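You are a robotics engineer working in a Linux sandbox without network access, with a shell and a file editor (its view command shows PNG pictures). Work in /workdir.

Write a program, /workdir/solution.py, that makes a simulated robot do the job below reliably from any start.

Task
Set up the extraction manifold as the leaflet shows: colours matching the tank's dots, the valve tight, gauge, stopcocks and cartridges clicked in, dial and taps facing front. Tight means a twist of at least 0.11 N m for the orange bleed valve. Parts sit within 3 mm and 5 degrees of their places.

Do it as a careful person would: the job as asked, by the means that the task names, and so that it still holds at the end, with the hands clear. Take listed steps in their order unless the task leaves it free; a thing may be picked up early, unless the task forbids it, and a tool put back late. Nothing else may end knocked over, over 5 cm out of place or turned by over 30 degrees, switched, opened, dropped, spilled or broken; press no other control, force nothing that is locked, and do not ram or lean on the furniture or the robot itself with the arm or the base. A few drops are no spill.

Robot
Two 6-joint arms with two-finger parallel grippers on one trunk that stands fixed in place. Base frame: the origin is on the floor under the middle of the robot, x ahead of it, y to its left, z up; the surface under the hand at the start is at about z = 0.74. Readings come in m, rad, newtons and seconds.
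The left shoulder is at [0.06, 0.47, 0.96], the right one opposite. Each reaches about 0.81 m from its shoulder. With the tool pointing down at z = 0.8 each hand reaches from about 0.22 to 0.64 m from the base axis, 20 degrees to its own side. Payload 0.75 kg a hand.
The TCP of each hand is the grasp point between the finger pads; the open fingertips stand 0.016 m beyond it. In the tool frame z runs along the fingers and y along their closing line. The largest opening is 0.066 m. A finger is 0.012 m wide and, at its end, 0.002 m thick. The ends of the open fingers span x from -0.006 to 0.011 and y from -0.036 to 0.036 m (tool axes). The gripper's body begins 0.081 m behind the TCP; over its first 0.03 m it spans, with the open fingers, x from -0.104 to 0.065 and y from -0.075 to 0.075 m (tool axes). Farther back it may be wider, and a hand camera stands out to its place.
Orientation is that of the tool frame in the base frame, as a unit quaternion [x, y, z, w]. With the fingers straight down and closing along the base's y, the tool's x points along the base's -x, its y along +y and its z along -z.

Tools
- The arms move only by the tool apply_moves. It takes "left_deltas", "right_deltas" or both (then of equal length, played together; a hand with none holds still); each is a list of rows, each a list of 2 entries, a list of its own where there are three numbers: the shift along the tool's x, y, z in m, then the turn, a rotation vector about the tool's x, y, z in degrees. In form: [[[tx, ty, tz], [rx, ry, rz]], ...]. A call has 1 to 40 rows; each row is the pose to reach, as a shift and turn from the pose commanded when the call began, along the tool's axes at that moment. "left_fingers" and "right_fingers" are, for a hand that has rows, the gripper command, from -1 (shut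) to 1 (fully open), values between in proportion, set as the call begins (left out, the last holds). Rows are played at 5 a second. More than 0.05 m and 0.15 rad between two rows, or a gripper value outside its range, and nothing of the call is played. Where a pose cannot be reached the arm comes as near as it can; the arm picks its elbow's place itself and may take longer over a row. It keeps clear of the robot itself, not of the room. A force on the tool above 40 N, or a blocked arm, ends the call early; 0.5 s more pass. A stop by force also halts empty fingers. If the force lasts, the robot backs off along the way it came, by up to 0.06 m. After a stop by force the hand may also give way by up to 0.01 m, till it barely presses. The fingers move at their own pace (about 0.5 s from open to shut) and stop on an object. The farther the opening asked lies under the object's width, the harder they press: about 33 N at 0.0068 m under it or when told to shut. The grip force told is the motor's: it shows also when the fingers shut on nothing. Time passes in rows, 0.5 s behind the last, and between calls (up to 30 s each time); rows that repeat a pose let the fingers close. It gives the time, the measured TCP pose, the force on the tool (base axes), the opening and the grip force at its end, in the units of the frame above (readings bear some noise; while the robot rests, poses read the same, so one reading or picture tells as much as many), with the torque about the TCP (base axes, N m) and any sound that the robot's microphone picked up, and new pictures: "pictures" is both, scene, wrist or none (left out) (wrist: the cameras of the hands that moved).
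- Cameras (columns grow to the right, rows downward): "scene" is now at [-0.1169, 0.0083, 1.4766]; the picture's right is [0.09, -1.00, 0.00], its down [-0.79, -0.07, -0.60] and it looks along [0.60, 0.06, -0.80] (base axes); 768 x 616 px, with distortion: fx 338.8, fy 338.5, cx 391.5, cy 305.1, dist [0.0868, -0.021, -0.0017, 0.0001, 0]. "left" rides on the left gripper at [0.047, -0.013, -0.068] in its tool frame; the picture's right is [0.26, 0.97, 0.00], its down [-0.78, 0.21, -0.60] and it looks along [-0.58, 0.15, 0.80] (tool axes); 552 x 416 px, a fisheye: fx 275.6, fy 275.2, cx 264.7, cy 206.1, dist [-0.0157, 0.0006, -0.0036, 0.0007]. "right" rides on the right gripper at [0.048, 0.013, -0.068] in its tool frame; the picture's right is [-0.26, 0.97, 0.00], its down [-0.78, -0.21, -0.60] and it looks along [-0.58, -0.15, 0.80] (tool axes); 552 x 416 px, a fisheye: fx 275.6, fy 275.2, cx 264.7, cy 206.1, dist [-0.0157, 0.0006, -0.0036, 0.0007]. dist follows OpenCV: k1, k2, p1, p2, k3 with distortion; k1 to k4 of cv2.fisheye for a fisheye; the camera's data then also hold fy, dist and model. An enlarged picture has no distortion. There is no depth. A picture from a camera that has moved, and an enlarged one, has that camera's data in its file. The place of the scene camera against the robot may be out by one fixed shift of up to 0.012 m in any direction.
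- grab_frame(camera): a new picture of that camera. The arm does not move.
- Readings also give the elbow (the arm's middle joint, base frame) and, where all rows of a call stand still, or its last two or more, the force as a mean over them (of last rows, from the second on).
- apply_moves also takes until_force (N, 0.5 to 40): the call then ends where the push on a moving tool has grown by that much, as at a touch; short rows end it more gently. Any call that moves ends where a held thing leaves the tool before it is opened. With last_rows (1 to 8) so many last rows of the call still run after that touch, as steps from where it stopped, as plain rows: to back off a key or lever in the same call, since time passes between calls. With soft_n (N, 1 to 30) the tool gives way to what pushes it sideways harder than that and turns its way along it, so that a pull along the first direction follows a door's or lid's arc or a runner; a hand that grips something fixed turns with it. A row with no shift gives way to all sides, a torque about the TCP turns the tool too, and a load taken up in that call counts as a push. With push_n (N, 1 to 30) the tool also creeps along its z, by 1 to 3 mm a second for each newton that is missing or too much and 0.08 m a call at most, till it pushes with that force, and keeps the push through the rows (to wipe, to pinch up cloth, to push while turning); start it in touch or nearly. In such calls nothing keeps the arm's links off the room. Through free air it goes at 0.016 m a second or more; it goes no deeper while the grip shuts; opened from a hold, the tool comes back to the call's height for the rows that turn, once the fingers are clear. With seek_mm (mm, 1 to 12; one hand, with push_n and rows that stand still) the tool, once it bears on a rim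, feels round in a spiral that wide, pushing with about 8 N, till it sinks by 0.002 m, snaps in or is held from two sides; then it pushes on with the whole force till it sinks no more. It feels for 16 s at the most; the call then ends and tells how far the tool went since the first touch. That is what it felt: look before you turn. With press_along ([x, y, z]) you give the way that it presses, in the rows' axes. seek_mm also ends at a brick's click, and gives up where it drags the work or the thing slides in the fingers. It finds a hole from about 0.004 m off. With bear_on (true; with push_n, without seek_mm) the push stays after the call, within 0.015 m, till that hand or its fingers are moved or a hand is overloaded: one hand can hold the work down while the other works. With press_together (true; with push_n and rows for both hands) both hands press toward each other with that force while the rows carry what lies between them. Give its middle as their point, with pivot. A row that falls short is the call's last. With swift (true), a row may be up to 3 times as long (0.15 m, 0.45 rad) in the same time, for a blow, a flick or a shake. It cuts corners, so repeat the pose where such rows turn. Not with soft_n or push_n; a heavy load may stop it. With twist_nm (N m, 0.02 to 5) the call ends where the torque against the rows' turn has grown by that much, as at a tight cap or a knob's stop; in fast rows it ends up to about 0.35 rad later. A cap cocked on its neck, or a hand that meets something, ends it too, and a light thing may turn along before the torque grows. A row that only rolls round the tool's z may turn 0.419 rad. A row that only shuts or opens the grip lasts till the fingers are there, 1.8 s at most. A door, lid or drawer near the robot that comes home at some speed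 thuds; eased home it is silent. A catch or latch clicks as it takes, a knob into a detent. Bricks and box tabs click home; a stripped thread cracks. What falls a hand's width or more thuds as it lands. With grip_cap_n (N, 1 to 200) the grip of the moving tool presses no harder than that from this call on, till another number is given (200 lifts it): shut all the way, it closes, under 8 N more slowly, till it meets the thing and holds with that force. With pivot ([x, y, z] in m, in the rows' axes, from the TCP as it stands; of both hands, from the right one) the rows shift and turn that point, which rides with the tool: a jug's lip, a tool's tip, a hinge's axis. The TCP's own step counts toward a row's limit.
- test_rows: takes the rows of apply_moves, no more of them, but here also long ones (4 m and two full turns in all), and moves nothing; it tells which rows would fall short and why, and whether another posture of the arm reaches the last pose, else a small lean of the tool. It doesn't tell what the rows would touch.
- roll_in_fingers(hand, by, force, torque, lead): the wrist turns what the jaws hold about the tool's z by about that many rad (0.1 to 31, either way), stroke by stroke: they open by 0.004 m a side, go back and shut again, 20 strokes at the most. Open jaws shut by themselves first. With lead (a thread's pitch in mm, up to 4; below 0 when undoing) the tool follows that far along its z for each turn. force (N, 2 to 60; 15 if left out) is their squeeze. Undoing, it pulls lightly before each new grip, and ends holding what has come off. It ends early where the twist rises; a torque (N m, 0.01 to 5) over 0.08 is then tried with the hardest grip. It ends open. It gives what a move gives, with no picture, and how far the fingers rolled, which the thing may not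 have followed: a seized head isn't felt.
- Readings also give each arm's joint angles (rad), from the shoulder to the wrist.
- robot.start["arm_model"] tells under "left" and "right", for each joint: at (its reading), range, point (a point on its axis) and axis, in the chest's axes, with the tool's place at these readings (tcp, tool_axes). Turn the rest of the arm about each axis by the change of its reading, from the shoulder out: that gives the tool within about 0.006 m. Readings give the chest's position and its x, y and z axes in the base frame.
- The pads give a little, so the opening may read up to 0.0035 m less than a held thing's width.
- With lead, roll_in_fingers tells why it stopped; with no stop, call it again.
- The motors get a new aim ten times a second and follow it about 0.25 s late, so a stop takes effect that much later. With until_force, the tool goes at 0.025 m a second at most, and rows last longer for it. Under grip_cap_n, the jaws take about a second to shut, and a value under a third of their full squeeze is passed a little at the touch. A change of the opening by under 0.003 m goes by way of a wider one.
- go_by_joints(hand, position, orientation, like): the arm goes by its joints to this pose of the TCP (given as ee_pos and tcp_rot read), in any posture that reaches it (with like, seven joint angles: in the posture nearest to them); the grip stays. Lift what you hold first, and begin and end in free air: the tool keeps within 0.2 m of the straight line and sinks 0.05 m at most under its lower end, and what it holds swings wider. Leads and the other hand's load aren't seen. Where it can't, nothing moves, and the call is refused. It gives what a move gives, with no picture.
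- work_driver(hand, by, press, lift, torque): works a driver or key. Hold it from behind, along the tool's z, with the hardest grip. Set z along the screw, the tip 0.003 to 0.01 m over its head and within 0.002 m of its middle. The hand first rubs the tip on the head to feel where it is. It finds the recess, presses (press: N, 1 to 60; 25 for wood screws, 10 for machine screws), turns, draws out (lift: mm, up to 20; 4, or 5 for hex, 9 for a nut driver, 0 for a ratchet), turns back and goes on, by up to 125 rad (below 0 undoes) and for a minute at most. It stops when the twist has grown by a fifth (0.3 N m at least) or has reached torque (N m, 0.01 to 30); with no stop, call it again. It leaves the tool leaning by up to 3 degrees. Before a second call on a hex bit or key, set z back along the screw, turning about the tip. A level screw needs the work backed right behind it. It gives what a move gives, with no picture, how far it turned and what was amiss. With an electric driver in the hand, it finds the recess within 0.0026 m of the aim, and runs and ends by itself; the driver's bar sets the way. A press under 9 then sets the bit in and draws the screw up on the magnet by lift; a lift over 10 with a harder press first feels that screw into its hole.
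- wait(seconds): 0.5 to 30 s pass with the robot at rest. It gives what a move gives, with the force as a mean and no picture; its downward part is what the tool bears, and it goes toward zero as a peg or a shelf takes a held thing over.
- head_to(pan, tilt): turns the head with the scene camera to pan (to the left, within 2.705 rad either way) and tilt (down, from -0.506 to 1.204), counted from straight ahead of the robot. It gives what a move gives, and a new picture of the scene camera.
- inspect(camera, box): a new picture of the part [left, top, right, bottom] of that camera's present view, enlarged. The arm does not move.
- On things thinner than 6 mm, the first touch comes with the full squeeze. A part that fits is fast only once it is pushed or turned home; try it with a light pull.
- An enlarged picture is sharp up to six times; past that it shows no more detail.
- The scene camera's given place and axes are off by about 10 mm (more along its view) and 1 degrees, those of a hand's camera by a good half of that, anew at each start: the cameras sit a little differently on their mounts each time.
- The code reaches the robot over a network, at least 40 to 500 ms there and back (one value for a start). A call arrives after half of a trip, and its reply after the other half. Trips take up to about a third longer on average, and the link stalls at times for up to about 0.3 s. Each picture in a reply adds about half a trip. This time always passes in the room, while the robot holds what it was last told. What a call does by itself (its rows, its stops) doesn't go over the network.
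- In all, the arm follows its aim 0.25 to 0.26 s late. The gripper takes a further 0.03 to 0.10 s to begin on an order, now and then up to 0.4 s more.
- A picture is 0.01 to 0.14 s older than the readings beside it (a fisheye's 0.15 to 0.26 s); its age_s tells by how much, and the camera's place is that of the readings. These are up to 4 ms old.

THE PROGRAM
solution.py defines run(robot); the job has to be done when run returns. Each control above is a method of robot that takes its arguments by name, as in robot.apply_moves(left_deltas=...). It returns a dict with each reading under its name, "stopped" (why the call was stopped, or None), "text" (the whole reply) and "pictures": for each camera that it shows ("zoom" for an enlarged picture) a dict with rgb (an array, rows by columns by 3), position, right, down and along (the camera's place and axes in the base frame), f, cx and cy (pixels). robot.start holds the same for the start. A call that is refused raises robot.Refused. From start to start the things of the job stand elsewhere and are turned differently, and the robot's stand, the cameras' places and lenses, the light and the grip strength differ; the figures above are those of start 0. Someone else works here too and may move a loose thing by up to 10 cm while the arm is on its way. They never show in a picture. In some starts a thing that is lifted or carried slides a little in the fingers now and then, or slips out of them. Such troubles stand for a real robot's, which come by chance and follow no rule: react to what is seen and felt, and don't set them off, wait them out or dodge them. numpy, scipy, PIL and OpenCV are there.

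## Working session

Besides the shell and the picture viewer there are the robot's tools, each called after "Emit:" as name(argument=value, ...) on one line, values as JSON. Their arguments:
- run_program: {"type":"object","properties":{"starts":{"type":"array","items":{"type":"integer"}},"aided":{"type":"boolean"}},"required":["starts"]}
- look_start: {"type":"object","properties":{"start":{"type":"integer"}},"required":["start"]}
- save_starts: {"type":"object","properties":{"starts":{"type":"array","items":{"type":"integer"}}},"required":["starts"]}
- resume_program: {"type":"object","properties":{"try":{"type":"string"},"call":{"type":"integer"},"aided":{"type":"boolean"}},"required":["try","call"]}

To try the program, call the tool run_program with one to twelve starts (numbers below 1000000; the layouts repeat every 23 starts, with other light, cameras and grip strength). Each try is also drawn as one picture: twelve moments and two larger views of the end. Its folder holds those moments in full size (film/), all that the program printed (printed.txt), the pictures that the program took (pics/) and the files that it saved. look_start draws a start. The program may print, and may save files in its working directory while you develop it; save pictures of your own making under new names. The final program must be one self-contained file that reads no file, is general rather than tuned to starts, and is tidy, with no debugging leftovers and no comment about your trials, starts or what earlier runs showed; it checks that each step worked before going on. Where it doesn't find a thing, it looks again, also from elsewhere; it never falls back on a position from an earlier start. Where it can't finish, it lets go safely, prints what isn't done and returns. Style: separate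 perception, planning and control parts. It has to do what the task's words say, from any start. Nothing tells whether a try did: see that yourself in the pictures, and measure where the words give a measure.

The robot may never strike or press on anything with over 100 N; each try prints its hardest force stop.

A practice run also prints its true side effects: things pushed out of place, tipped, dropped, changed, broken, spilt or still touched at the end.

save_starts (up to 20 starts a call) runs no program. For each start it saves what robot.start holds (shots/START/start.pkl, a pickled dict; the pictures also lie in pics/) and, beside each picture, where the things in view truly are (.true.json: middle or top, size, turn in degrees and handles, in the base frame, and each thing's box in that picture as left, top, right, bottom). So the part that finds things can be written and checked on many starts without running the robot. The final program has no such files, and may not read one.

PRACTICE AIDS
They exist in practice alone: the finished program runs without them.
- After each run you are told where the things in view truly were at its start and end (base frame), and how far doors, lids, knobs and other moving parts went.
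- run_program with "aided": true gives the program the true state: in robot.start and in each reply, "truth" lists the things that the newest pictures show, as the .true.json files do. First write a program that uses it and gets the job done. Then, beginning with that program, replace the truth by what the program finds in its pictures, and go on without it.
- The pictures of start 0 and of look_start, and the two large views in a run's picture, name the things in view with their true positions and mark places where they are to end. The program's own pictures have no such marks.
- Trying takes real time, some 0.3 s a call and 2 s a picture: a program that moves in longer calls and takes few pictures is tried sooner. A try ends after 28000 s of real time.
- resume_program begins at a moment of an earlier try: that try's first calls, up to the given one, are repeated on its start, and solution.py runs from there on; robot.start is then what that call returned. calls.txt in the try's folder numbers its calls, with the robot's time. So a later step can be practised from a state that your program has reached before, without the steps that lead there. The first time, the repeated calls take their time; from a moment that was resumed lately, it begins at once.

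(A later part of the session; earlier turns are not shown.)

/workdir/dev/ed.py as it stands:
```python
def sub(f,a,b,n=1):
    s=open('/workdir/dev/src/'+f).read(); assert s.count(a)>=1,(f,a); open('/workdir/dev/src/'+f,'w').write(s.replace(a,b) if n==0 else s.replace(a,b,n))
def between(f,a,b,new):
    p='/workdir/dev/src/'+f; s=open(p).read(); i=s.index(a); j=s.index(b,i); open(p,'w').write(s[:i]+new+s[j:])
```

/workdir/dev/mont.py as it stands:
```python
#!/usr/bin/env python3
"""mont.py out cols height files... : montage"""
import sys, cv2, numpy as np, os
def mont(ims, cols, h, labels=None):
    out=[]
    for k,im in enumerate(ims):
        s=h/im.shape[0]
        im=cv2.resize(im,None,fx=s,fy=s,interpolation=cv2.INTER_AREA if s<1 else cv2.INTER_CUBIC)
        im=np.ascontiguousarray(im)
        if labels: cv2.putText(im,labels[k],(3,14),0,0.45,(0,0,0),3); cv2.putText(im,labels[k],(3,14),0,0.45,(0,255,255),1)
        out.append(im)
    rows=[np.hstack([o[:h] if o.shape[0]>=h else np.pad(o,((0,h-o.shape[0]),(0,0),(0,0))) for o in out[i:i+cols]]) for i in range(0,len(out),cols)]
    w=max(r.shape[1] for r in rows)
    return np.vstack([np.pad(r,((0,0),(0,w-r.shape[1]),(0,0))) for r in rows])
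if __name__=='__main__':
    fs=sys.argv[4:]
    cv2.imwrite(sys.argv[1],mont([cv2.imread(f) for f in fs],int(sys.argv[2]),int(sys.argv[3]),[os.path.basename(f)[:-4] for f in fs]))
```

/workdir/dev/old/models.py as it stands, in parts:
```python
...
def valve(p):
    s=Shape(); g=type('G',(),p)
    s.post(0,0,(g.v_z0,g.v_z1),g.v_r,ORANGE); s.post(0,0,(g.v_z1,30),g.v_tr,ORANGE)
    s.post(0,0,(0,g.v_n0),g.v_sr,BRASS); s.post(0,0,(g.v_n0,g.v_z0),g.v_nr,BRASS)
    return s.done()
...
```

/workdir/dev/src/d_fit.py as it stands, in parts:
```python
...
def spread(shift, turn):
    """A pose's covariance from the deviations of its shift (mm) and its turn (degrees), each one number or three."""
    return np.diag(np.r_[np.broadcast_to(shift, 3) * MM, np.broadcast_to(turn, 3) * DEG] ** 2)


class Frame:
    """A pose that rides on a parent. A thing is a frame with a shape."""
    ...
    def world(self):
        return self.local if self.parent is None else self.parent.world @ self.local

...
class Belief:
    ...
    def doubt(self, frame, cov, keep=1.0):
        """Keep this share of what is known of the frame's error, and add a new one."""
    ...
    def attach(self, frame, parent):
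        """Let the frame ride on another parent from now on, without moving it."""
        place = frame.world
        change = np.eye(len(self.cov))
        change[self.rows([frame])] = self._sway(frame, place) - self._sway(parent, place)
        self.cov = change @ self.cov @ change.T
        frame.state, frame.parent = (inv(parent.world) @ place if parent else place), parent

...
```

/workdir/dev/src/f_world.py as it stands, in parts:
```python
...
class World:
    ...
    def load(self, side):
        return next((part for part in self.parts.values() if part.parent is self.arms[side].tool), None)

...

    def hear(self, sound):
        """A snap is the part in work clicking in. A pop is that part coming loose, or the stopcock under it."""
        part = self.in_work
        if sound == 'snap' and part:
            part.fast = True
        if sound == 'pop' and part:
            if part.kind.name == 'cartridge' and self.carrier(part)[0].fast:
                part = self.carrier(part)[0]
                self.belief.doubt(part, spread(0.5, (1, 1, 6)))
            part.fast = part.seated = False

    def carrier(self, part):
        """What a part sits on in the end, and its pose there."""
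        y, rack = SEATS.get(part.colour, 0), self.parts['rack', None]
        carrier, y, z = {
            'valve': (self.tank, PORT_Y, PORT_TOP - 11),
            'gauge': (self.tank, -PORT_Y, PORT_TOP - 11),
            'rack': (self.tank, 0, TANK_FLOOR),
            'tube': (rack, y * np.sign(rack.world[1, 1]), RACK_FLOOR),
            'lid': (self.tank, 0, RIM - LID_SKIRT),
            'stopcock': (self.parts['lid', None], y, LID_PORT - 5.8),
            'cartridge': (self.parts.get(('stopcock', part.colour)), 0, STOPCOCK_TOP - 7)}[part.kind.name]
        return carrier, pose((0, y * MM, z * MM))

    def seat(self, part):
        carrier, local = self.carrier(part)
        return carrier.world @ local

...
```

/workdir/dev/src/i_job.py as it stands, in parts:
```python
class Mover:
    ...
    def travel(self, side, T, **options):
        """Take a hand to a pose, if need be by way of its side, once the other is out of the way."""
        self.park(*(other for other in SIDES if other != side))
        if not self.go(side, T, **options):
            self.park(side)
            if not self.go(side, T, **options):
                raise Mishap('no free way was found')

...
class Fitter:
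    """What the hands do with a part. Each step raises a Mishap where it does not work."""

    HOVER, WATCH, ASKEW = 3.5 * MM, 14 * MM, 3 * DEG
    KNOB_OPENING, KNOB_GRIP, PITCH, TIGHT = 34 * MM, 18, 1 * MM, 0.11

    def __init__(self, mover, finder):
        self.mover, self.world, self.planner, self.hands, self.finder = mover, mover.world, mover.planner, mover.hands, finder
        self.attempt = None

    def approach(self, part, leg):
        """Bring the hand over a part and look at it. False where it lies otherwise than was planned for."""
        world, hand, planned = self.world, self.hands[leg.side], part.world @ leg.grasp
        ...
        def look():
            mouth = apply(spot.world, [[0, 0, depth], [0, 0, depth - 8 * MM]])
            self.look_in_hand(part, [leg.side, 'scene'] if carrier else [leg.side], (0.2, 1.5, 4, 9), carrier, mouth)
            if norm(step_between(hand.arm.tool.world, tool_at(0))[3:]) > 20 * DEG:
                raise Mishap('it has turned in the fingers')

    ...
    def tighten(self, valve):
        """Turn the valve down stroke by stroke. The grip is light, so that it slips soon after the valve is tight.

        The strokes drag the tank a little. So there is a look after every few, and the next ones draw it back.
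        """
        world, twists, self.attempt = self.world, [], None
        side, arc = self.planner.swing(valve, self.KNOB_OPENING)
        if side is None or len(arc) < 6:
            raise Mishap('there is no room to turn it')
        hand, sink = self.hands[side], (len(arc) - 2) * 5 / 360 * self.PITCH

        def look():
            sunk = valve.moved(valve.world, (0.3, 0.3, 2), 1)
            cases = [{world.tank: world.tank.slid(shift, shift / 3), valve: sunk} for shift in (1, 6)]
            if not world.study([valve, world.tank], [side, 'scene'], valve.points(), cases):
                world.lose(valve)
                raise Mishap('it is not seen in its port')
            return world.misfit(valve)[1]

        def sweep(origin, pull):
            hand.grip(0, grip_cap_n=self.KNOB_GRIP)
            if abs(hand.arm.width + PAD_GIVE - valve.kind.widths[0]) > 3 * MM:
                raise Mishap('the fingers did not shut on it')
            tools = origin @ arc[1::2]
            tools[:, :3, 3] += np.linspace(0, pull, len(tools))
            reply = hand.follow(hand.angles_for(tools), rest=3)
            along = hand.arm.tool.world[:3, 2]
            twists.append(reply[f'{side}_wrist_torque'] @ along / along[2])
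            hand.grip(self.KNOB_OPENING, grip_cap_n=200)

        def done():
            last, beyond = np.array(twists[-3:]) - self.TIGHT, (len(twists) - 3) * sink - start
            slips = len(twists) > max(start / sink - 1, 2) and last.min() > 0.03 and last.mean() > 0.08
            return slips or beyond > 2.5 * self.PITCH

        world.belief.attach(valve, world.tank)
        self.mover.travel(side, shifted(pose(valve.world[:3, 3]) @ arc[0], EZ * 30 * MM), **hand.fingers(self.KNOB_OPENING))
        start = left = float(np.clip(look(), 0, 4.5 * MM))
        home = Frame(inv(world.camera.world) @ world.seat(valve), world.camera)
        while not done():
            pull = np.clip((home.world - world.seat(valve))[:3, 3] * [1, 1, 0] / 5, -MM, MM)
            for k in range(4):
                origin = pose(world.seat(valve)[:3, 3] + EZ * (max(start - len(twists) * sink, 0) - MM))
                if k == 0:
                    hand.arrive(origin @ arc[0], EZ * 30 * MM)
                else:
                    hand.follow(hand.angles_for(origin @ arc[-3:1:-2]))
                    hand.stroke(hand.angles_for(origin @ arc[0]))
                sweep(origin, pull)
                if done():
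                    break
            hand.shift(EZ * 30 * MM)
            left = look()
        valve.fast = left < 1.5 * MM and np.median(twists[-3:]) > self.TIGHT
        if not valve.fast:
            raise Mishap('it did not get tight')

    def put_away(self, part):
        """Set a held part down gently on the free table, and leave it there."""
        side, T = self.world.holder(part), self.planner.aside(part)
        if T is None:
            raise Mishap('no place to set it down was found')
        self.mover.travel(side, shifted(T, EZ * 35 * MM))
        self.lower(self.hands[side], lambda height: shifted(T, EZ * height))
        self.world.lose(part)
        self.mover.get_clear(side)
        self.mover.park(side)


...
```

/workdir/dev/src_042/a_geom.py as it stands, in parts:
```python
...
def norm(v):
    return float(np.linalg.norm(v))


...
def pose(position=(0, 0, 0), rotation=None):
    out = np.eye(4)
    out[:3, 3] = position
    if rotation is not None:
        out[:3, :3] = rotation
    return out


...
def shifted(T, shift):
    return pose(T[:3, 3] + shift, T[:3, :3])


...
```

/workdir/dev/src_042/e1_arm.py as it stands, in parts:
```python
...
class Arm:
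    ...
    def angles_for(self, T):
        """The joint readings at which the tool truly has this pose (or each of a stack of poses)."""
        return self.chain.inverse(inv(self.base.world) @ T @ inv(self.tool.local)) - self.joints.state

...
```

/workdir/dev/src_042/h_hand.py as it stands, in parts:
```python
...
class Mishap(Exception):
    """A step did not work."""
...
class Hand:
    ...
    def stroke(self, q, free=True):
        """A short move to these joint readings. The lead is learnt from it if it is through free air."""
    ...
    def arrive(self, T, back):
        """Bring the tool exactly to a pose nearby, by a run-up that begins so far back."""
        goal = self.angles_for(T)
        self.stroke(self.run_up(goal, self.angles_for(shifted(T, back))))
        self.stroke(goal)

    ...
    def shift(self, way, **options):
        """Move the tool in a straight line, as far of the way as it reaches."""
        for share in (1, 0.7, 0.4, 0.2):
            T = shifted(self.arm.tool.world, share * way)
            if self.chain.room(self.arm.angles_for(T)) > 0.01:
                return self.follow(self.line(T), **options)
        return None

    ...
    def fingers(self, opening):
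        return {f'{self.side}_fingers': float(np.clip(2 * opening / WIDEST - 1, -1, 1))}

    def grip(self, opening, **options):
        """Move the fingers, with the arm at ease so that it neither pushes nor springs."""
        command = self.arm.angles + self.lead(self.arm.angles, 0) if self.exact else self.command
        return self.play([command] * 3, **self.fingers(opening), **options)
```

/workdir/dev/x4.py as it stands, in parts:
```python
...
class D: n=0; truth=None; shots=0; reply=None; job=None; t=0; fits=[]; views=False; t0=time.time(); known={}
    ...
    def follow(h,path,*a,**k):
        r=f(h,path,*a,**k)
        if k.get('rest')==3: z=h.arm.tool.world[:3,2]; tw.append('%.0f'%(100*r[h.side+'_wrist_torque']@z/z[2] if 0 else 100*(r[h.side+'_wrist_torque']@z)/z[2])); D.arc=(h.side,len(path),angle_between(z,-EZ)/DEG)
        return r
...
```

Emit:
run_program(starts=[49,80,56,53], aided=true)

```text
start 49: the program ran to its end; ended at 1103 s after 803 calls; force stops 0; side effects: none; picture: runs/044_start49/film.png
truly, at the start (base frame, m): white tube rack middle [0.323, 0.237, 0.794], turned 58.0 degrees; cream manifold lid middle [0.528, 0.265, 0.772], turned -89.0 degrees; red collection tube middle [0.533, -0.447, 0.787], turned -90.0 degrees; yellow collection tube middle [0.533, -0.339, 0.787], turned -90.0 degrees; green collection tube middle [0.533, -0.501, 0.787], turned -90.0 degrees; blue collection tube middle [0.533, -0.393, 0.787], turned -90.0 degrees; red stopcock middle [0.339, -0.386, 0.765], turned -67.0 degrees; red extraction cartridge middle [0.473, -0.501, 0.786], turned -90.0 degrees; yellow stopcock middle [0.354, -0.501, 0.766], turned -90.0 degrees; yellow extraction cartridge middle [0.473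, -0.447, 0.786], turned -90.0 degrees; green stopcock middle [0.354, -0.339, 0.766], turned -90.0 degrees; green extraction cartridge middle [0.473, -0.393, 0.786], turned -90.0 degrees; blue stopcock middle [0.354, -0.447, 0.766], turned -90.0 degrees; blue extraction cartridge middle [0.473, -0.339, 0.786], turned -90.0 degrees; vacuum gauge middle [0.414, -0.474, 0.78], turned -90.0 degrees; orange bleed valve middle [0.398, -0.379, 0.765], turned -127.0 degrees
truly, at the end (base frame, m): white tube rack middle [0.323, 0.237, 0.794], turned 58.0 degrees; cream manifold lid middle [0.528, 0.265, 0.772], turned -89.0 degrees; red collection tube middle [0.533, -0.447, 0.787], turned -90.0 degrees; yellow collection tube middle [0.533, -0.339, 0.787], turned -90.0 degrees; green collection tube middle [0.533, -0.501, 0.787], turned -90.0 degrees; blue collection tube middle [0.533, -0.393, 0.787], turned -90.0 degrees; red stopcock middle [0.339, -0.386, 0.765], turned -67.0 degrees; red extraction cartridge middle [0.473, -0.501, 0.786], turned -90.0 degrees; yellow stopcock middle [0.354, -0.501, 0.766], turned -90.0 degrees; yellow extraction cartridge middle [0.473, -0.447, 0.786], turned -90.0 degrees; green stopcock middle [0.354, -0.339, 0.766], turned -90.0 degrees; green extraction cartridge middle [0.473, -0.393, 0.786], turned -90.0 degrees; blue stopcock middle [0.354, -0.447, 0.766], turned -90.0 degrees; blue extraction cartridge middle [0.473, -0.339, 0.786], turned -90.0 degrees; vacuum gauge middle [0.414, -0.474, 0.78], turned -90.0 degrees; orange bleed valve middle [0.625, 0.186, 0.75], turned 47.0 degrees
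valve: it is not seen where it was
valve: it did not get tight
valve: it did not get tight
valve: it did not get tight
valve: the fingers did not shut on it
valve: it is not seen where it was

start 80: the program ran to its end; ended at 1200 s after 827 calls; force stops 0; side effects: none; picture: runs/044_start80/film.png
truly, at the start (base frame, m): white tube rack middle [0.422, 0.288, 0.794], turned -116.0 degrees; cream manifold lid middle [0.682, 0.266, 0.77], turned -68.0 degrees; red collection tube middle [0.646, -0.449, 0.787], turned -90.0 degrees; yellow collection tube middle [0.645, -0.341, 0.787], turned -90.0 degrees; green collection tube middle [0.646, -0.503, 0.787], turned -90.0 degrees; blue collection tube middle [0.646, -0.395, 0.787], turned -90.0 degrees; red stopcock middle [0.467, -0.396, 0.766], turned -90.0 degrees; red extraction cartridge middle [0.586, -0.504, 0.786], turned -90.0 degrees; yellow stopcock middle [0.467, -0.504, 0.766], turned -90.0 degrees; yellow extraction cartridge middle [0.586, -0.45, 0.786], turned -90.0 degrees; green stopcock middle [0.466, -0.342, 0.766], turned -90.0 degrees; green extraction cartridge middle [0.586, -0.396, 0.786], turned -90.0 degrees; blue stopcock middle [0.467, -0.45, 0.766], turned -90.0 degrees; blue extraction cartridge middle [0.585, -0.342, 0.786], turned -90.0 degrees; vacuum gauge middle [0.527, -0.477, 0.78], turned -90.0 degrees; orange bleed valve middle [0.546, -0.378, 0.765], turned 95.0 degrees
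truly, at the end (base frame, m): white tube rack middle [0.422, 0.288, 0.794], turned -116.0 degrees; cream manifold lid middle [0.573, -0.088, 0.868], turned -86.0 degrees; red collection tube middle [0.646, -0.449, 0.787], turned -90.0 degrees; yellow collection tube middle [0.645, -0.341, 0.787], turned -90.0 degrees; blue collection tube middle [0.646, -0.395, 0.787], turned -90.0 degrees; red stopcock middle [0.563, -0.006, 0.879], turned -103.0 degrees; yellow stopcock middle [0.467, -0.504, 0.766], turned -90.0 degrees; yellow extraction cartridge middle [0.586, -0.45, 0.786], turned -90.0 degrees; green stopcock middle [0.466, -0.342, 0.766], turned -90.0 degrees; green extraction cartridge middle [0.586, -0.396, 0.786], turned -90.0 degrees; blue stopcock middle [0.467, -0.45, 0.766], turned -90.0 degrees; blue extraction cartridge middle [0.585, -0.342, 0.786], turned -90.0 degrees; vacuum gauge middle [0.585, -0.246, 0.811], turned -85.0 degrees; orange bleed valve middle [0.56, 0.069, 0.796], turned 173.0 degrees; glass vacuum tank middle [0.572, -0.089, 0.796], turned -86.0 degrees; lid board middle [0.529, 0.28, 0.745], turned -99.0 degrees
valve: it did not get tight

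start 56: the program ran to its end; ended at 1125 s after 716 calls; force stops 0; side effects: none; picture: runs/044_start56/film.png
truly, at the start (base frame, m): white tube rack middle [0.526, 0.393, 0.794], turned 175.0 degrees; cream manifold lid middle [0.633, 0.242, 0.771], turned 176.0 degrees; red collection tube middle [0.583, -0.397, 0.787], turned -90.0 degrees; yellow collection tube middle [0.583, -0.289, 0.787], turned -90.0 degrees; green collection tube middle [0.583, -0.451, 0.787], turned -90.0 degrees; blue collection tube middle [0.583, -0.343, 0.787], turned -90.0 degrees; red stopcock middle [0.384, -0.328, 0.765], turned -70.0 degrees; red extraction cartridge middle [0.523, -0.451, 0.786], turned -90.0 degrees; yellow stopcock middle [0.404, -0.451, 0.766], turned -90.0 degrees; yellow extraction cartridge middle [0.523, -0.397, 0.786], turned -90.0 degrees; green stopcock middle [0.404, -0.289, 0.766], turned -90.0 degrees; green extraction cartridge middle [0.523, -0.343, 0.786], turned -90.0 degrees; blue stopcock middle [0.404, -0.397, 0.766], turned -90.0 degrees; blue extraction cartridge middle [0.523, -0.289, 0.786], turned -90.0 degrees; vacuum gauge middle [0.464, -0.424, 0.78], turned -90.0 degrees; orange bleed valve middle [0.464, -0.316, 0.765], turned -90.0 degrees
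truly, at the end (base frame, m): white tube rack middle [0.526, 0.393, 0.794], turned 175.0 degrees; cream manifold lid middle [0.535, -0.04, 0.868], turned -90.0 degrees; red collection tube middle [0.583, -0.397, 0.787], turned -90.0 degrees; yellow collection tube middle [0.583, -0.289, 0.787], turned -90.0 degrees; green collection tube middle [0.583, -0.451, 0.787], turned -90.0 degrees; blue collection tube middle [0.583, -0.343, 0.787], turned -90.0 degrees; red stopcock middle [0.384, -0.328, 0.765], turned -70.0 degrees; red extraction cartridge middle [0.523, -0.451, 0.786], turned -90.0 degrees; yellow stopcock middle [0.404, -0.451, 0.766], turned -90.0 degrees; yellow extraction cartridge middle [0.523, -0.397, 0.786], turned -90.0 degrees; green stopcock middle [0.404, -0.289, 0.766], turned -90.0 degrees; green extraction cartridge middle [0.523, -0.343, 0.786], turned -90.0 degrees; blue stopcock middle [0.404, -0.397, 0.766], turned -90.0 degrees; blue extraction cartridge middle [0.523, -0.289, 0.786], turned -90.0 degrees; vacuum gauge middle [0.535, -0.199, 0.811], turned -90.0 degrees; orange bleed valve middle [0.534, 0.117, 0.796], turned -93.0 degrees
green stopcock: it is not seen where it was
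green stopcock: it is not seen where it was
green stopcock: it is not seen where it was
green stopcock: no way to grasp and place it was found
green stopcock: no way to grasp and place it was found

start 53: the program ran to its end; ended at 1183 s after 692 calls; force stops 0; side effects: none; picture: runs/044_start53/film.png
truly, at the start (base frame, m): white tube rack middle [0.409, 0.402, 0.794], turned 21.0 degrees; cream manifold lid middle [0.332, 0.139, 0.762], turned 85.0 degrees; red collection tube middle [0.533, -0.297, 0.787], turned -90.0 degrees; yellow collection tube middle [0.533, -0.189, 0.787], turned -90.0 degrees; green collection tube middle [0.533, -0.351, 0.787], turned -90.0 degrees; blue collection tube middle [0.533, -0.243, 0.787], turned -90.0 degrees; red stopcock middle [0.354, -0.243, 0.766], turned -90.0 degrees; red extraction cartridge middle [0.473, -0.351, 0.786], turned -90.0 degrees; yellow stopcock middle [0.354, -0.351, 0.766], turned -90.0 degrees; yellow extraction cartridge middle [0.473, -0.297, 0.786], turned -90.0 degrees; green stopcock middle [0.351, -0.2, 0.765], turned 118.0 degrees; green extraction cartridge middle [0.473, -0.243, 0.786], turned -90.0 degrees; blue stopcock middle [0.354, -0.297, 0.766], turned -90.0 degrees; blue extraction cartridge middle [0.46, -0.21, 0.786], turned 160.0 degrees; vacuum gauge middle [0.414, -0.324, 0.78], turned -90.0 degrees; orange bleed valve middle [0.403, -0.247, 0.763], turned -6.0 degrees
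truly, at the end (base frame, m): white tube rack middle [0.409, 0.402, 0.794], turned 21.0 degrees; cream manifold lid middle [0.484, 0.063, 0.868], turned -89.0 degrees; red stopcock middle [0.479, 0.145, 0.879], turned -91.0 degrees; red extraction cartridge middle [0.473, -0.351, 0.786], turned -90.0 degrees; yellow stopcock middle [0.482, 0.1, 0.879], turned -23.0 degrees; yellow extraction cartridge middle [0.473, -0.297, 0.786], turned -90.0 degrees; green stopcock middle [0.481, 0.022, 0.879], turned -89.0 degrees; green extraction cartridge middle [0.473, -0.243, 0.786], turned -90.0 degrees; blue stopcock middle [0.354, -0.297, 0.766], turned -90.0 degrees; blue extraction cartridge middle [0.46, -0.21, 0.786], turned 160.0 degrees; vacuum gauge middle [0.486, -0.096, 0.811], turned -88.0 degrees; orange bleed valve middle [0.48, 0.22, 0.796], turned -72.0 degrees; glass vacuum tank middle [0.483, 0.062, 0.796], turned -89.0 degrees; lid board middle [0.474, 0.466, 0.745], turned -69.0 degrees; extraction leaflet middle [0.772, -0.133, 0.873], turned -101.0 degrees; tube board middle [0.44, -0.27, 0.759], turned -90.0 degrees
valve: it did not stay where it was put
gauge: it is not seen where it was
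gauge: it has clicked in where it stood
```

```bash
cd /workdir; dev/lg 044_start49 | grep -v "SURVEY\| pin .* False\|fingers left\|fingers right\|^ v[0-9]* ok 1/. s " | sed 's/ real [0-9]*//; s/ gap 7.0//; s/call //; s/ | .* < .*//' | sed -n '/PLAN.*valve left/,/not shut/p' | cut -c1-200 | awk '/l\+s valve/{c++; if(c>9 && c%4) next} {print}' | head -32; grep -h "tighten call" runs/044_start{80,56,53}/log.txt | cut -c1-250;  grep -h END runs/044*/log.txt | cut -c1-50
```

```text
PLAN 99 valve left final h 24 lean 30 pick 30@-30 put 30@-45 0.1s
 102 wait ['heard: thud']
 v15 FAIL 1/2 l valve 0/124 f0 s0.0 [0. 0. 0. 0. 0. 0.] err [29.6 -64.5 1.2] tilt 180/0 alt 0.00 0.00
MISHAP 104 valve it is not seen where it was
 v34 pin valve True 0.78 0.75 0.74 0.60 0.78 [0.356 0.068 0.755] err [4.3 4. -0.1] tilt 180/3
PLAN 129 valve left final h 24 lean 30 pick 28@-135 put 30@-45 0.1s
 v35 FAIL 1/2 l valve 4/126 f0 s2.4 [0. 0. 0. 0. 0. 0.] err [4.3 4. -0.1] tilt 180/3 alt 0.04 0.29
 v36 pin valve True 0.55 0.43 0.41 0.55 [0.363 0.068 0.75 ] err [11.3 3.8 -5. ] tilt 180/4
PLAN 133 valve left final h 24 lean 30 pick 27@-90 put 30@-45 0.1s
 v37 ok 1/2 l valve 55/116 f0 s3.9 [-0.7 -0.2 -1.1 1.1 1.1 0.1] err [10.9 3.3 -6.1] tilt 180/5 alt 0.55 0.54
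 v38 ok 1/3 l valve 44/122 f99 s2.1 [-0.6 0.5 -1.2 1.3 1.6 -0. ] err [10.2 4.4 -7.8] tilt 179/6 alt 0.45 0.46 0.44
 v39 ok 2/5 l+s valve 45/109,0/0 tank 89/118,100/11 f96 s4.5 [0.6 -4.9 -0.5 -8.8 -1.5 -0.6] err [13.2 3.4 -12.5] tilt 174/9 alt 0.35 0.47 0.38 0.29 0.49
 v41 ok 2/5 l+s valve 62/101,0/0 tank 97/92,95/21 f99 s1.7 [-0.1 -0.4 -0.1 -0.5 0.9 0.2] err [11.2 5.4 -12.1] tilt 177/1 alt 0.59 0.66 0.66 0.66 0.66
 hover 161 [-0. -0. 14.9 0. -0. -0. ] inhand [-0.3 -5.5 -0.8 -8.2 0.9 -0.3] w 23.9 calls 17
 lower -3.1 calls 10 off [-0.1 -0.4]
 v43 ok 1/2 l+s valve 59/108,81/16 tank 98/57,100/18 f100 s2.5 [0.2 -1.3 -0. -3.6 -1.3 -0. ] err [12.4 4.3 -12.1] tilt 180/4 alt 0.62 0.63
 v45 ok 1/2 l+s valve 60/108,70/27 tank 98/53,63/19 f100 s2.5 [0.2 -0.2 -0.5 0.1 -1. 0. ] err [12.5 4.1 -12.5] tilt 180/4 alt 0.62 0.63
 v47 ok 1/2 l+s valve 60/112,67/36 tank 82/66,100/21 f96 s4.1 [0.2 0.3 -0.5 -1.2 2.8 0. ] err [12.2 3.8 -12.7] tilt 180/5 alt 0.61 0.61
 v49 ok 1/2 l+s valve 63/108,63/38 tank 75/59,100/22 f100 s3.1 [0.5 -0.2 0.3 0.6 2.2 0. ] err [12.3 3.2 -12.3] tilt 180/5 alt 0.63 0.63
 v51 ok 1/2 l+s valve 63/108,70/37 tank 77/57,100/22 f100 s1.3 [-0. -0.1 -0.1 0.3 0.1 -0. ] err [12.3 2.9 -12.3] tilt 180/4 alt 0.65 0.65
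 v53 ok 1/2 l+s valve 68/108,72/36 tank 86/63,100/21 f97 s2.4 [-0.6 -0.1 0. -0.6 -0.7 0. ] err [11.8 3.3 -12.2] tilt 180/5 alt 0.69 0.68
 tighten 278 ('left', 10, 29.874945681736882) 2 10 10 7 7 2 8 5 8 8 3 6 12 [0.486, 0.069, 0.808]
MISHAP 278 valve it did not get tight
PLAN 301 valve left final h 24 lean 30 pick 33@-15 put 30@-45 0.1s
 v73 ok 2/2 l valve 62/114 tank 93/46 f0 s2.5 [0.7 -0.2 0. -0.5 -1.9 17. ] err [12. 3.6 -12.3] tilt 180/5 alt 0.56 0.62
PLAN 304 valve left final h 24 lean 30 pick 35@-28 put 30@-45 0.1s
 v74 ok 1/2 l valve 62/117 tank 100/34 f0 s1.2 [0.3 0.1 0. -0.1 -0.5 4. ] err [12. 3.8 -12.3] tilt 180/5 alt 0.62 0.62
 v75 ok 1/3 l valve 51/117 f81 s1.2 [0.7 0.5 -0. 2.2 -1.1 0.3] err [12.2 4.6 -12.6] tilt 180/2 alt 0.53 0.52 0.53
 v76 ok 1/5 l+s valve 51/122,0/0 tank 89/121,100/21 f93 s2.5 [-0. 0.2 -0.1 0.3 0.1 -0.5] err [11.6 5.2 -11.5] tilt 177/0 alt 0.53 0.53 0.53 0.53 0.53
 hover 328 [0.1 -0.2 14.2 0.1 -0. -0.2] inhand [0.6 0.4 -0.1 2.6 -1.1 -0.3] w 23.9 calls 13
 lower -3.8 calls 10 off [0.7 -0.7]
 v82 ok 1/2 l+s valve 60/108,74/27 tank 95/55,62/21 f100 s2.4 [0.3 -0.6 -0.1 -0.5 -1.4 0. ] err [12.3 3.5 -12. ] tilt 180/4 alt 0.63 0.62
  tighten call 445 ('left', 6, 40.05608466409697) -24 -22 -15 -15 -26 -13 -24 -27 -18 -23 -24 -10 -6 -7 -15 -19 -15 -15 7 -8 -20 -23 -16 -18 -22 -18 6 -7 10 12 26 11 4 14 15 23 8 15 11 9 [0.56, 0.069, 0.796]
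  tighten call 613 ('left', 7, 30.256763670460792) 9 7 3 16 6 16 15 11 15 10 10 7 2 7 14 16 10 14 13 [0.56, 0.069, 0.796]
  tighten call 439 ('left', 7, 20.186113484078454) 1 -3 1 -5 -9 -6 -3 -2 -6 -4 -9 -5 -2 3 -2 2 -3 -7 -8 -1 -9 -1 10 15 18 16 7 22 14 16 14 13 16 17 14 14 12 17 14 [0.534, 0.117, 0.796]
  tighten call 325 ('left', 12, 20.245523321188344) 7 1 1 6 -2 10 4 9 2 6 4 3 9 20 19 22 [0.48, 0.22, 0.796]
END call 803 t 1096 real 2169 cpu 144 undone ['val
END call 692 t 1182 real 2202 cpu 132 undone ['rac
END call 716 t 1038 real 2175 cpu 242 undone ['rac
END call 827 t 1200 real 2174 cpu 137 undone ['rac
```

```bash
cd /workdir; for s in 53 80; do dev/lg 044_start$s | sed -n '/SEATED.*valve/,$p' | grep "PLAN\|PRESS\|home\|heard\|MISHAP\|TRUTH\|TURNED\|SEATED\|FAIL" | grep -v "sank\| lid " | sed 's/ real [0-9]*//; s/ gap 7.0//; s/call //; s/ | .* < .*//; s/ pick .*//; s/ t [0-9]* / /; s/err \[[^]]*\]//; s/stopcock/sc/; s/ final//' | cut -c1-100 | tr '\n' ';' ; echo; done; dev/lg 044_start56 | grep "green stopcock\|stopcock.*FAIL\|FAIL.*stopcock" | head -8 | cut -c1-160; dev/lg 044_start49 | grep -B6 "heard: thud" | head -7| cut -c1-150
```

```text
SEATED 325 valve misfit 0.1 -0.5 1.0 0.0 [0.48, 0.22, 0.796] -72.0 0;PLAN 325 gauge right h 39 lean 20; v60 FAIL 1/2 r gauge 48/124 tray 100/13 f50 s3.5 [0. 0. 0. 0. 0. 0.]  tilt 0/0 yaw 5/4.7 alt 0.48 0;MISHAP 330 gauge it is not seen where it was;PLAN 355 gauge right h 44 lean 10;PLAN 403 gauge right h 44 lean 10;PRESS_HOME 406 gauge fast True misfit [1.6 -0.5 1.8 40.4]; 415  ['heard: pop']; home  tilt 0/5 yaw 2/-0.8;PLAN 419 gauge right h 44 lean 10; 427  ['heard: snap'];MISHAP 427 gauge it has clicked in where it stood;SEATED 455 gauge misfit 2.4 -1.0 1.8 -0.2 [0.486, -0.096, 0.811] -88.0 0;PLAN 506 green sc right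 h 25 lean 30;PLAN 539 green sc left h 25 lean 30;PRESS_HOME 543 green sc fast True misfit [0.4 -0.2 0.9 11.5]; 549  ['heard: pop']; 553 wait ['heard: snap']; home  tilt 0/2 yaw 1/1.4;SEATED 558 green sc misfit 0.1 0.3 2.0 0.6 [0.48, 0.021, 0.879] -89.0 0;PLAN 558 red sc right to [0.5 -0.03] tilt 0 SOCKET h 25 lean 20;PLAN 570 red sc right to [0.5 -0.03] tilt 0 SOCKET h 23 lean 18;PLAN 598 red sc left h 25 lean 30;PLAN 610 red sc left h 24 lean 26;PLAN 635 red sc left h 25 lean 20;PRESS_HOME 638 red sc fast True misfit [0.1 0.4 1.1 -21.2]; home  tilt 0/2 yaw -1/-1.4;SEATED 651 red sc misfit 0.0 0.4 1.7 -1.9 [0.478, 0.144, 0.879] -91.0 0;PLAN 651 yellow sc right h 28 lean 50;
SEATED 613 valve misfit 0.2 -1.1 1.1 0.0 [0.56, 0.069, 0.796] 173.0 0;PLAN 613 gauge right h 39 lean 20;PLAN 646 gauge right h 39 lean 30;PRESS_HOME 649 gauge fast True misfit [0.4 -0.3 1.3 40.6]; 655  ['heard: pop']; 656 go_by_joints ['heard: snap']; home  tilt 0/1 yaw 32/31.1;PLAN 662 gauge right h 39 lean 30;PRESS_HOME 665 gauge fast True misfit [0.3 -0.2 0.9 26.9]; home  tilt 0/2 yaw 19/18.3;PLAN 678 gauge right h 44 lean 20;PRESS_HOME 681 gauge fast True misfit [0.7 -0.5 1.6 15.4]; 688 go_by_joints ['heard: pop']; 689 wait ['heard: snap']; home  tilt 0/1 yaw 5/5.5;SEATED 694 gauge misfit 0.7 -0.6 1.5 1.5 [0.585, -0.246, 0.811] -85.0 0;PLAN 779 red sc right h 27 lean 40;
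PLAN call 595 green stopcock right final h 25 lean 40 pick 40@-22 put 40@-20 gap 4.0 1.4s
 v76 FAIL 1/2 r stopcock 6/86 tray 13/30 f0 s1.9 [0. 0. 0. 0. 0. 0.] err [157. -72.6 -1. ] tilt 0/0 yaw 0/8.4 alt 0.06 0.33
 v77 pin green stopcock False 0.13 0.16 0.21 0.20 [0.566 -0.367 0.755] err [162. -78.2 -11.5] tilt 0/90 yaw 0/15.0
MISHAP call 599 green stopcock it is not seen where it was | approach < step
 v94 pin green stopcock False 0.41 0.40 0.38 0.35 [0.577 -0.371 0.759] err [172.5 -82.4 -7.1] tilt 0/90 yaw 0/-135.0
 v95 pin green stopcock True 0.28 0.34 0.45 0.44 0.45 [0.564 -0.365 0.765] err [159.7 -75.9 -1.1] tilt 0/0 yaw 0/-171.5
PLAN call 623 green stopcock right to [0.54 -0.12] tilt 1 SOCKET h 25 lean -20 pick 20@-216 put 20@-105 gap 2.5 8.2s
 v96 FAIL 1/2 r stopcock 0/113 tray 0/0 f100 s0.5 [0. 0. 0. 0. 0. 0.] err [159.7 -75.9 -1.1] tilt 0/0 yaw 0/-171.5 alt 0.00 0.00
 v11 ok 1/1 r valve 90/98 f100 s1.4 [-0.4 0.5 -0.7 0.2 0. -0. ] err [16.9 4.4 -1.5] tilt 0/0
 v12 ok 1/1 r valve 82/102 f100 s2.4 [-0.5 -0.1 -0.1 0. -0. -0.1] err [11.5 6.8 0.7] tilt 1/0
 hover call 88 [-0.2 -0.4 3.8 -0.1 -0. -0. ] inhand [-2.1 -0.4 -2.1 0.2 -0. -0.3] w 24.1 calls 10
 lower -0.3 calls 6 off [0.5 1.2]
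 v13 ok 1/1 r+s valve 80/110,94/31 f100 s1.9 [0.5 -2.1 1.3 0.1 0.3 -0. ] err [12.6 5.5 1.2] tilt 0/0
PLAN call 99 valve left final h 24 lean 30 pick 30@-30 put 30@-45 gap 7.0 0.1s
 call 102 wait ['heard: thud']
```

```bash
cd /workdir; grep -n "green stopcock\|SURVEY" runs/044_start56/log.txt | head -7 | cut -c1-170; ls runs/044_start56/pics | head -8 | tr '\n' ' '; ls runs/044_start56/film | tr '\n' ' '; python dev/mont.py /tmp/m.png 4 330 runs/044_start56/v095_*.jpg runs/044_start49/v034_*.jpg runs/044_start49/v036_*.jpg runs/044_start53/v060_*.jpg; grep -A1 "v60 FAIL" runs/044_start53/log.txt | cut -c1-200; sed -n 1,98p dev/src/d_search.py | sed -n '/def rate/,/def table/p'
```

```text
4:SURVEY call 34 tank [ 0.535 -0.061  0.741] lost [] lying ['green tube', 'green cartridge']
88:PLAN call 595 green stopcock right final h 25 lean 40 pick 40@-22 put 40@-20 gap 4.0  1.4s
90:  v77 pin green stopcock False 0.13 0.16 0.21 0.20 [ 0.566 -0.367  0.755] err [162.  -78.2 -11.5] tilt 0/90 yaw 0/15.0
91:MISHAP call 599 green stopcock it is not seen where it was | approach < step
109:  v94 pin green stopcock False 0.41 0.40 0.38 0.35 [ 0.577 -0.371  0.759] err [172.5 -82.4  -7.1] tilt 0/90 yaw 0/-135.0
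110:  v95 pin green stopcock True 0.28 0.34 0.45 0.44 0.45 [ 0.564 -0.365  0.765] err [159.7 -75.9  -1.1] tilt 0/0 yaw 0/-171.5
111:SURVEY call 623 tank [ 0.541 -0.043  0.742] lost [] lying ['green tube', 'green cartridge']
000_left.json 000_left.png 000_right.json 000_right.png 000_scene.json 000_scene.png 009_scene.json 009_scene.png 00_0s.png 01_43s.png 02_80s.png 03_121s.png 04_174s.png 05_251s.png 06_395s.png 07_545s.png 08_715s.png 09_838s.png 10_988s.png 11_1125s.png   v60 FAIL 1/2 r gauge 48/124 tray 100/13 f50 s3.5 [0. 0. 0. 0. 0. 0.] err [17.8 -6.5 -0.5] tilt 0/0 yaw 5/4.7 alt 0.48 0.47
  v61 pin gauge False 0.49 0.51 0.30 0.34 [ 0.442 -0.324  0.767] err [ 27.7   0.1 -13.4] tilt 0/63 yaw 5/-0.0
    def rate(self, thing, place, slide=0.0):
        """How much a thing at this place, or slid by so much, explains: in all, as a share of itself; and the place."""
        camera, shape, middle = self.view.camera.world, thing.shape, apply(place, thing.shape.middle)
        if (middle - camera[:3, 3]) @ camera[:3, 2] < 0.02:
            return 0.0, 0.0, place
        halo, steps = (math.ceil(self.span(length, middle)) for length in (2 * MM + 0.04 * shape.reach, slide))
        pixels = self.view.project(np.vstack([middle, apply(place, shape.hull)]))
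        low = np.clip(np.floor(pixels.min(0) / self.cell) - halo - 1, 0, self.size).astype(int)
        high = np.clip(np.ceil(pixels.max(0) / self.cell) + halo + 1, 0, self.size).astype(int)
        if (high - low < 3).any():
            return 0.0, 0.0, place
        window = np.s_[low[1]:high[1], low[0]:high[0]]
        depth, paint = shape.cast(apply(inv(place), camera[:3, 3]), self.rays[window].reshape(-1, 3) @ place[:3, :3])
        depth, paint = depth.reshape(high[1] - low[1], -1), paint.reshape(high[1] - low[1], -1)
        body = np.isfinite(depth).astype(np.uint8)
        ring = cv2.dilate(body, np.ones((2 * halo + 3,) * 2, np.uint8)) - cv2.dilate(body, np.ones((3, 3), np.uint8))
        paint[(body == 0) | (paint == HOLE) | ((depth > self.depth[window] + 2 * MM) & (steps <= 2))] = UNKNOWN
        first, last = np.maximum(low - steps, 0), np.minimum(high + steps, self.size)
        around = np.s_[first[1]:last[1], first[0]:last[0]]
        unhidden = self.depth[around] > norm(middle - camera[:3, 3]) - shape.reach
        total = -cv2.matchTemplate(np.maximum(self.gains[thing.paint][around], 0) * unhidden, ring.astype(np.float32), cv2.TM_CCORR)
        areas = np.bincount(paint.ravel(), minlength=len(PAINTS)) * (PAINTS != UNKNOWN)
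        weights = np.where(np.isin(PAINTS, list(COLOURS)) & thing.bulky, 4.0, 1.0)
        for each in np.flatnonzero(areas):
            mask = (paint == each).astype(np.float32)
            total += weights[each] * cv2.matchTemplate(self.gains[each][around] * unhidden, mask, cv2.TM_CCORR)
        _, best, _, at = cv2.minMaxLoc(total)
        moved = self.view.at_height(pixels[0] + (first + at - low) * self.cell, middle[2]) - middle
        return best, best / (areas @ weights + 10), shifted(place, moved if steps else 0)
```

View /tmp/m.png

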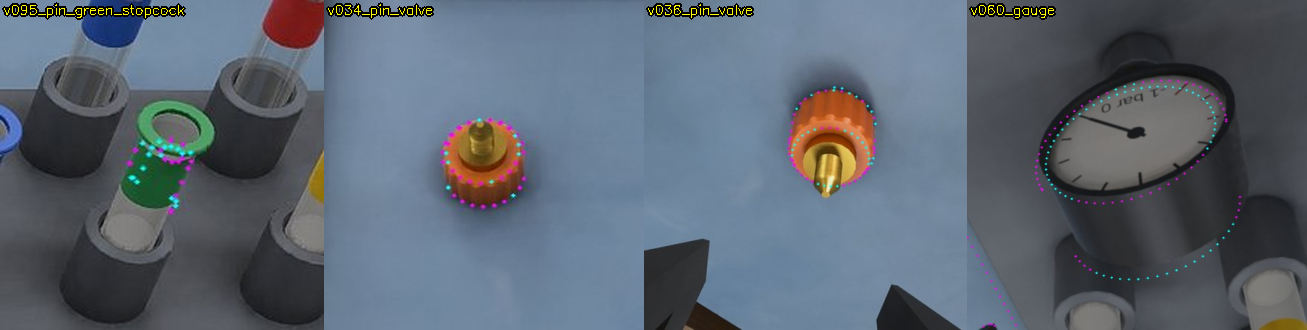

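```bash
cd /workdir
cat > /tmp/e.py <<'EOF'
from ed import sub,between
J='i_job.py'; W='f_world.py'
between(J,"        def sweep(origin, pull):","    def put_away(",'''        def sweep(origin, pull):
            tools = origin @ arc[1::2]
            tools[:, :3, 3] += np.linspace(0, pull, len(tools))
            reply = hand.follow(hand.angles_for(tools), rest=3)
            along = hand.arm.tool.world[:3, 2]
            return reply[f'{side}_wrist_torque'] @ along / along[2]

        def turn(origin, pull):
            hand.grip(0, grip_cap_n=self.KNOB_GRIP)
            if abs(hand.arm.width + PAD_GIVE - valve.kind.widths[0]) > 3 * MM:
                raise Mishap('the fingers did not shut on it')
            twists.append(sweep(origin, pull) - np.mean(idle))
            hand.grip(self.KNOB_OPENING, grip_cap_n=200)

        def done():
            beyond, last = (len(twists) * sink - thread) / self.PITCH, np.array(twists[-3:]) - self.TIGHT
            return beyond > 2.5 or (beyond > 0.15 and len(last) == 3 and last.min() > 0 and last.mean() > 0.04)

        world.belief.attach(valve, world.tank)
        self.mover.travel(side, shifted(pose(valve.world[:3, 3]) @ arc[0], EZ * 30 * MM), **hand.fingers(self.KNOB_OPENING))
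        left = look()
        thread = self.THREAD if left > 1.2 * MM else self.PITCH / 2
        home = Frame(inv(world.camera.world) @ world.seat(valve), world.camera)
        while not done():
            pull = np.clip((home.world - world.seat(valve))[:3, 3] * [1, 1, 0] / 4, -1.5 * MM, 1.5 * MM)
            for k in range(4):
                origin = pose(world.seat(valve)[:3, 3] + EZ * (max(thread - len(twists) * sink, 0) - MM))
                if k == 0:
                    hand.arrive(origin @ arc[0], EZ * 30 * MM)
                else:
                    hand.follow(hand.angles_for(origin @ arc[-3:1:-2]))
                    hand.stroke(hand.angles_for(origin @ arc[0]))
                if len(idle) < 2:
                    idle.append(sweep(origin, pull))
                elif turn(origin, pull) or done():
                    break
            hand.shift(EZ * 30 * MM)
            left = look()
        valve.fast = left < 1.5 * MM and np.median(twists[-5:]) > self.TIGHT
        if not valve.fast:
            raise Mishap('it did not get tight')

''')
sub(J,'''                    idle.append(sweep(origin, pull))
                elif turn(origin, pull) or done():
                    break
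''','''                    idle.append(sweep(origin, pull))
                else:
                    turn(origin, pull)
                if done():
                    break
''')
sub(J,"np.median(twists[-5:]) > self.TIGHT","max(np.median(twists[-3:]), np.median(twists[-7:])) > self.TIGHT")
sub(J,'''        The strokes drag the tank a little. So there is a look after every few, and the next ones draw it back.
        """
        world, twists, self.attempt = self.world, [], None''','''        Two idle strokes tell how much of the twist is the arm's own friction. The others drag the tank a little, so there
        is a look after every few, and the next ones draw it back.
        """
        world, idle, twists, self.attempt = self.world, [], [], None''')
sub(J,"KNOB_OPENING, KNOB_GRIP, PITCH, TIGHT = 34 * MM, 18, 1 * MM, 0.11","KNOB_OPENING, KNOB_GRIP, PITCH, THREAD, TIGHT = 34 * MM, 18, 1 * MM, 4 * MM, 0.11")
between(W,"    def hear(","    def carrier(",'''    def hear(self, sound):
        """A snap is the part in work clicking in. A pop is a part coming loose: the stopcock under it, itself, or the nearest."""
        part = self.in_work
        if sound == 'snap' and part:
            part.fast = True
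        fast = [other for other in self.parts.values() if other.fast and other.kind.clicks]
        if sound == 'pop' and part and fast:
            under = self.carrier(part)[0]
            loose = under if under in fast else min(fast, key=lambda other: norm(other.world[:3, 3] - part.world[:3, 3]))
            self.belief.doubt(loose, spread(0.5, (1, 1, 6)))
            loose.fast = loose.seated = False

''')
EOF
PYTHONPATH=dev python /tmp/e.py; python - <<'EOF'
import pickle,glob,json
out=[]
for f in sorted(glob.glob('/workdir/runs/044_start80/view*.pkl')):
    d=pickle.load(open(f,'rb'))
    if d['targets'][:2]==['valve','tank'] and not d['scene']:
        out.append([[round(1000*x) for x in t['centre'][:2]] for t in d['truth'] if 'valve' in t['name']][0])
print(out)
print(json.load(open('/workdir/runs/044_start56/pics/010_zoom.json')) if glob.glob('/workdir/runs/044_start56/pics/010_zoom.json') else glob.glob('/workdir/runs/044_start56/pics/01[0-2]*'))
EOF
sed -n 8,14p runs/044_start56/calls.txt | cut -c1-120; tail -n 60 /tmp/plan.txt | tr -d '\n' | sed 's/layout/\nlayout/g; s/   / ; /g; s/\/[0-9]\.[0-9]//g; s/ g7.0 c0.0//g; s/ h17 75@[-0-9]*//g' | cut -c1-230
```

```text
[[582, 65], [586, 66], [585, 68], [585, 68], [582, 68], [578, 69], [574, 69], [569, 70], [565, 70], [562, 70], [560, 70], [560, 70], [560, 70], [560, 69], [560, 69], [560, 69], [560, 69], [560, 69], [560, 69], [560, 69]]
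['/workdir/runs/044_start56/pics/011_zoom.png', '/workdir/runs/044_start56/pics/012_zoom.json', '/workdir/runs/044_start56/pics/012_zoom.png', '/workdir/runs/044_start56/pics/011_zoom.json']
8 21.8 s wait
9 22.0 s inspect
10 22.3 s inspect
11 22.7 s inspect
12 25.4 s inspect
13 26.7 s inspect
14 30.7 s inspect

layout 1 [ 0.534 -0.091] ; gauge  R10 ; lid  L35T0 R30 ; stopc r R30 |y R30 |g R10 |b R20 ; repair R |R |R |R ; 12s
layout 2 [0.541 0.111] ; gauge  R30ASKEW105 ; lid  L40 ; stopc y R40S L30 |r R40S L30 |b R40 |g L40 ; repair L |L |L |L ; 14s
layout 4 [0.533 0.012] ; gauge  R10 ; lid  L50 ; stopc r R30S L40 |y R50 |g R30 |b R20 ; repair L |L |R |R ; 10s
layout 5 [ 0.589 -0.039] ; gauge  R20 ; lid  L35T0 R50 ; stopc r R50 |y R50 |g R30 |b R60 ; repair L |R |R |R ; 19s
layout 6 [0.489 0.06 ] ; gauge  R10 ; lid  L25 ; stopc r R20S L30 |y R50 |g R40 |b R20 ; repair L |L |R |L ; 15s
layout 7 [0.485 0.06 ] ; gauge  R10 ; lid  L30 ; stopc g R30 |r R20S L30 |y R50 |b R20 ; repair L |L |R |R ; 17s
layout 8 [ 0.532 -0.042] ; gauge  R10 ; lid  L35T0 R35 ; stopc y R40 |g R20 |b R10 |r R3T90 L75 ; repair L |R |R |R ; 30s
layout 9 [0.538 0.013] ; gauge  R10 ; lid  L45 ; stopc b R20 |r R60 |y R50 |g R60 ; repair L |L |R |R ; 19s
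layout 10 [ 0.536 -0.038] ; gauge  R10 ; lid  L35T0 R40 ; stopc r R40 |y R40 |g R20 |b R20 ; repair L |L |R |R ; 10s
layout 11 [ 0.585 -0.087] ; gauge  R10 ; lid  L40T0 R40 ; stopc r R40 |y R40 |g R20 |b R20 ; repair R |R |R |R ; 8s
```

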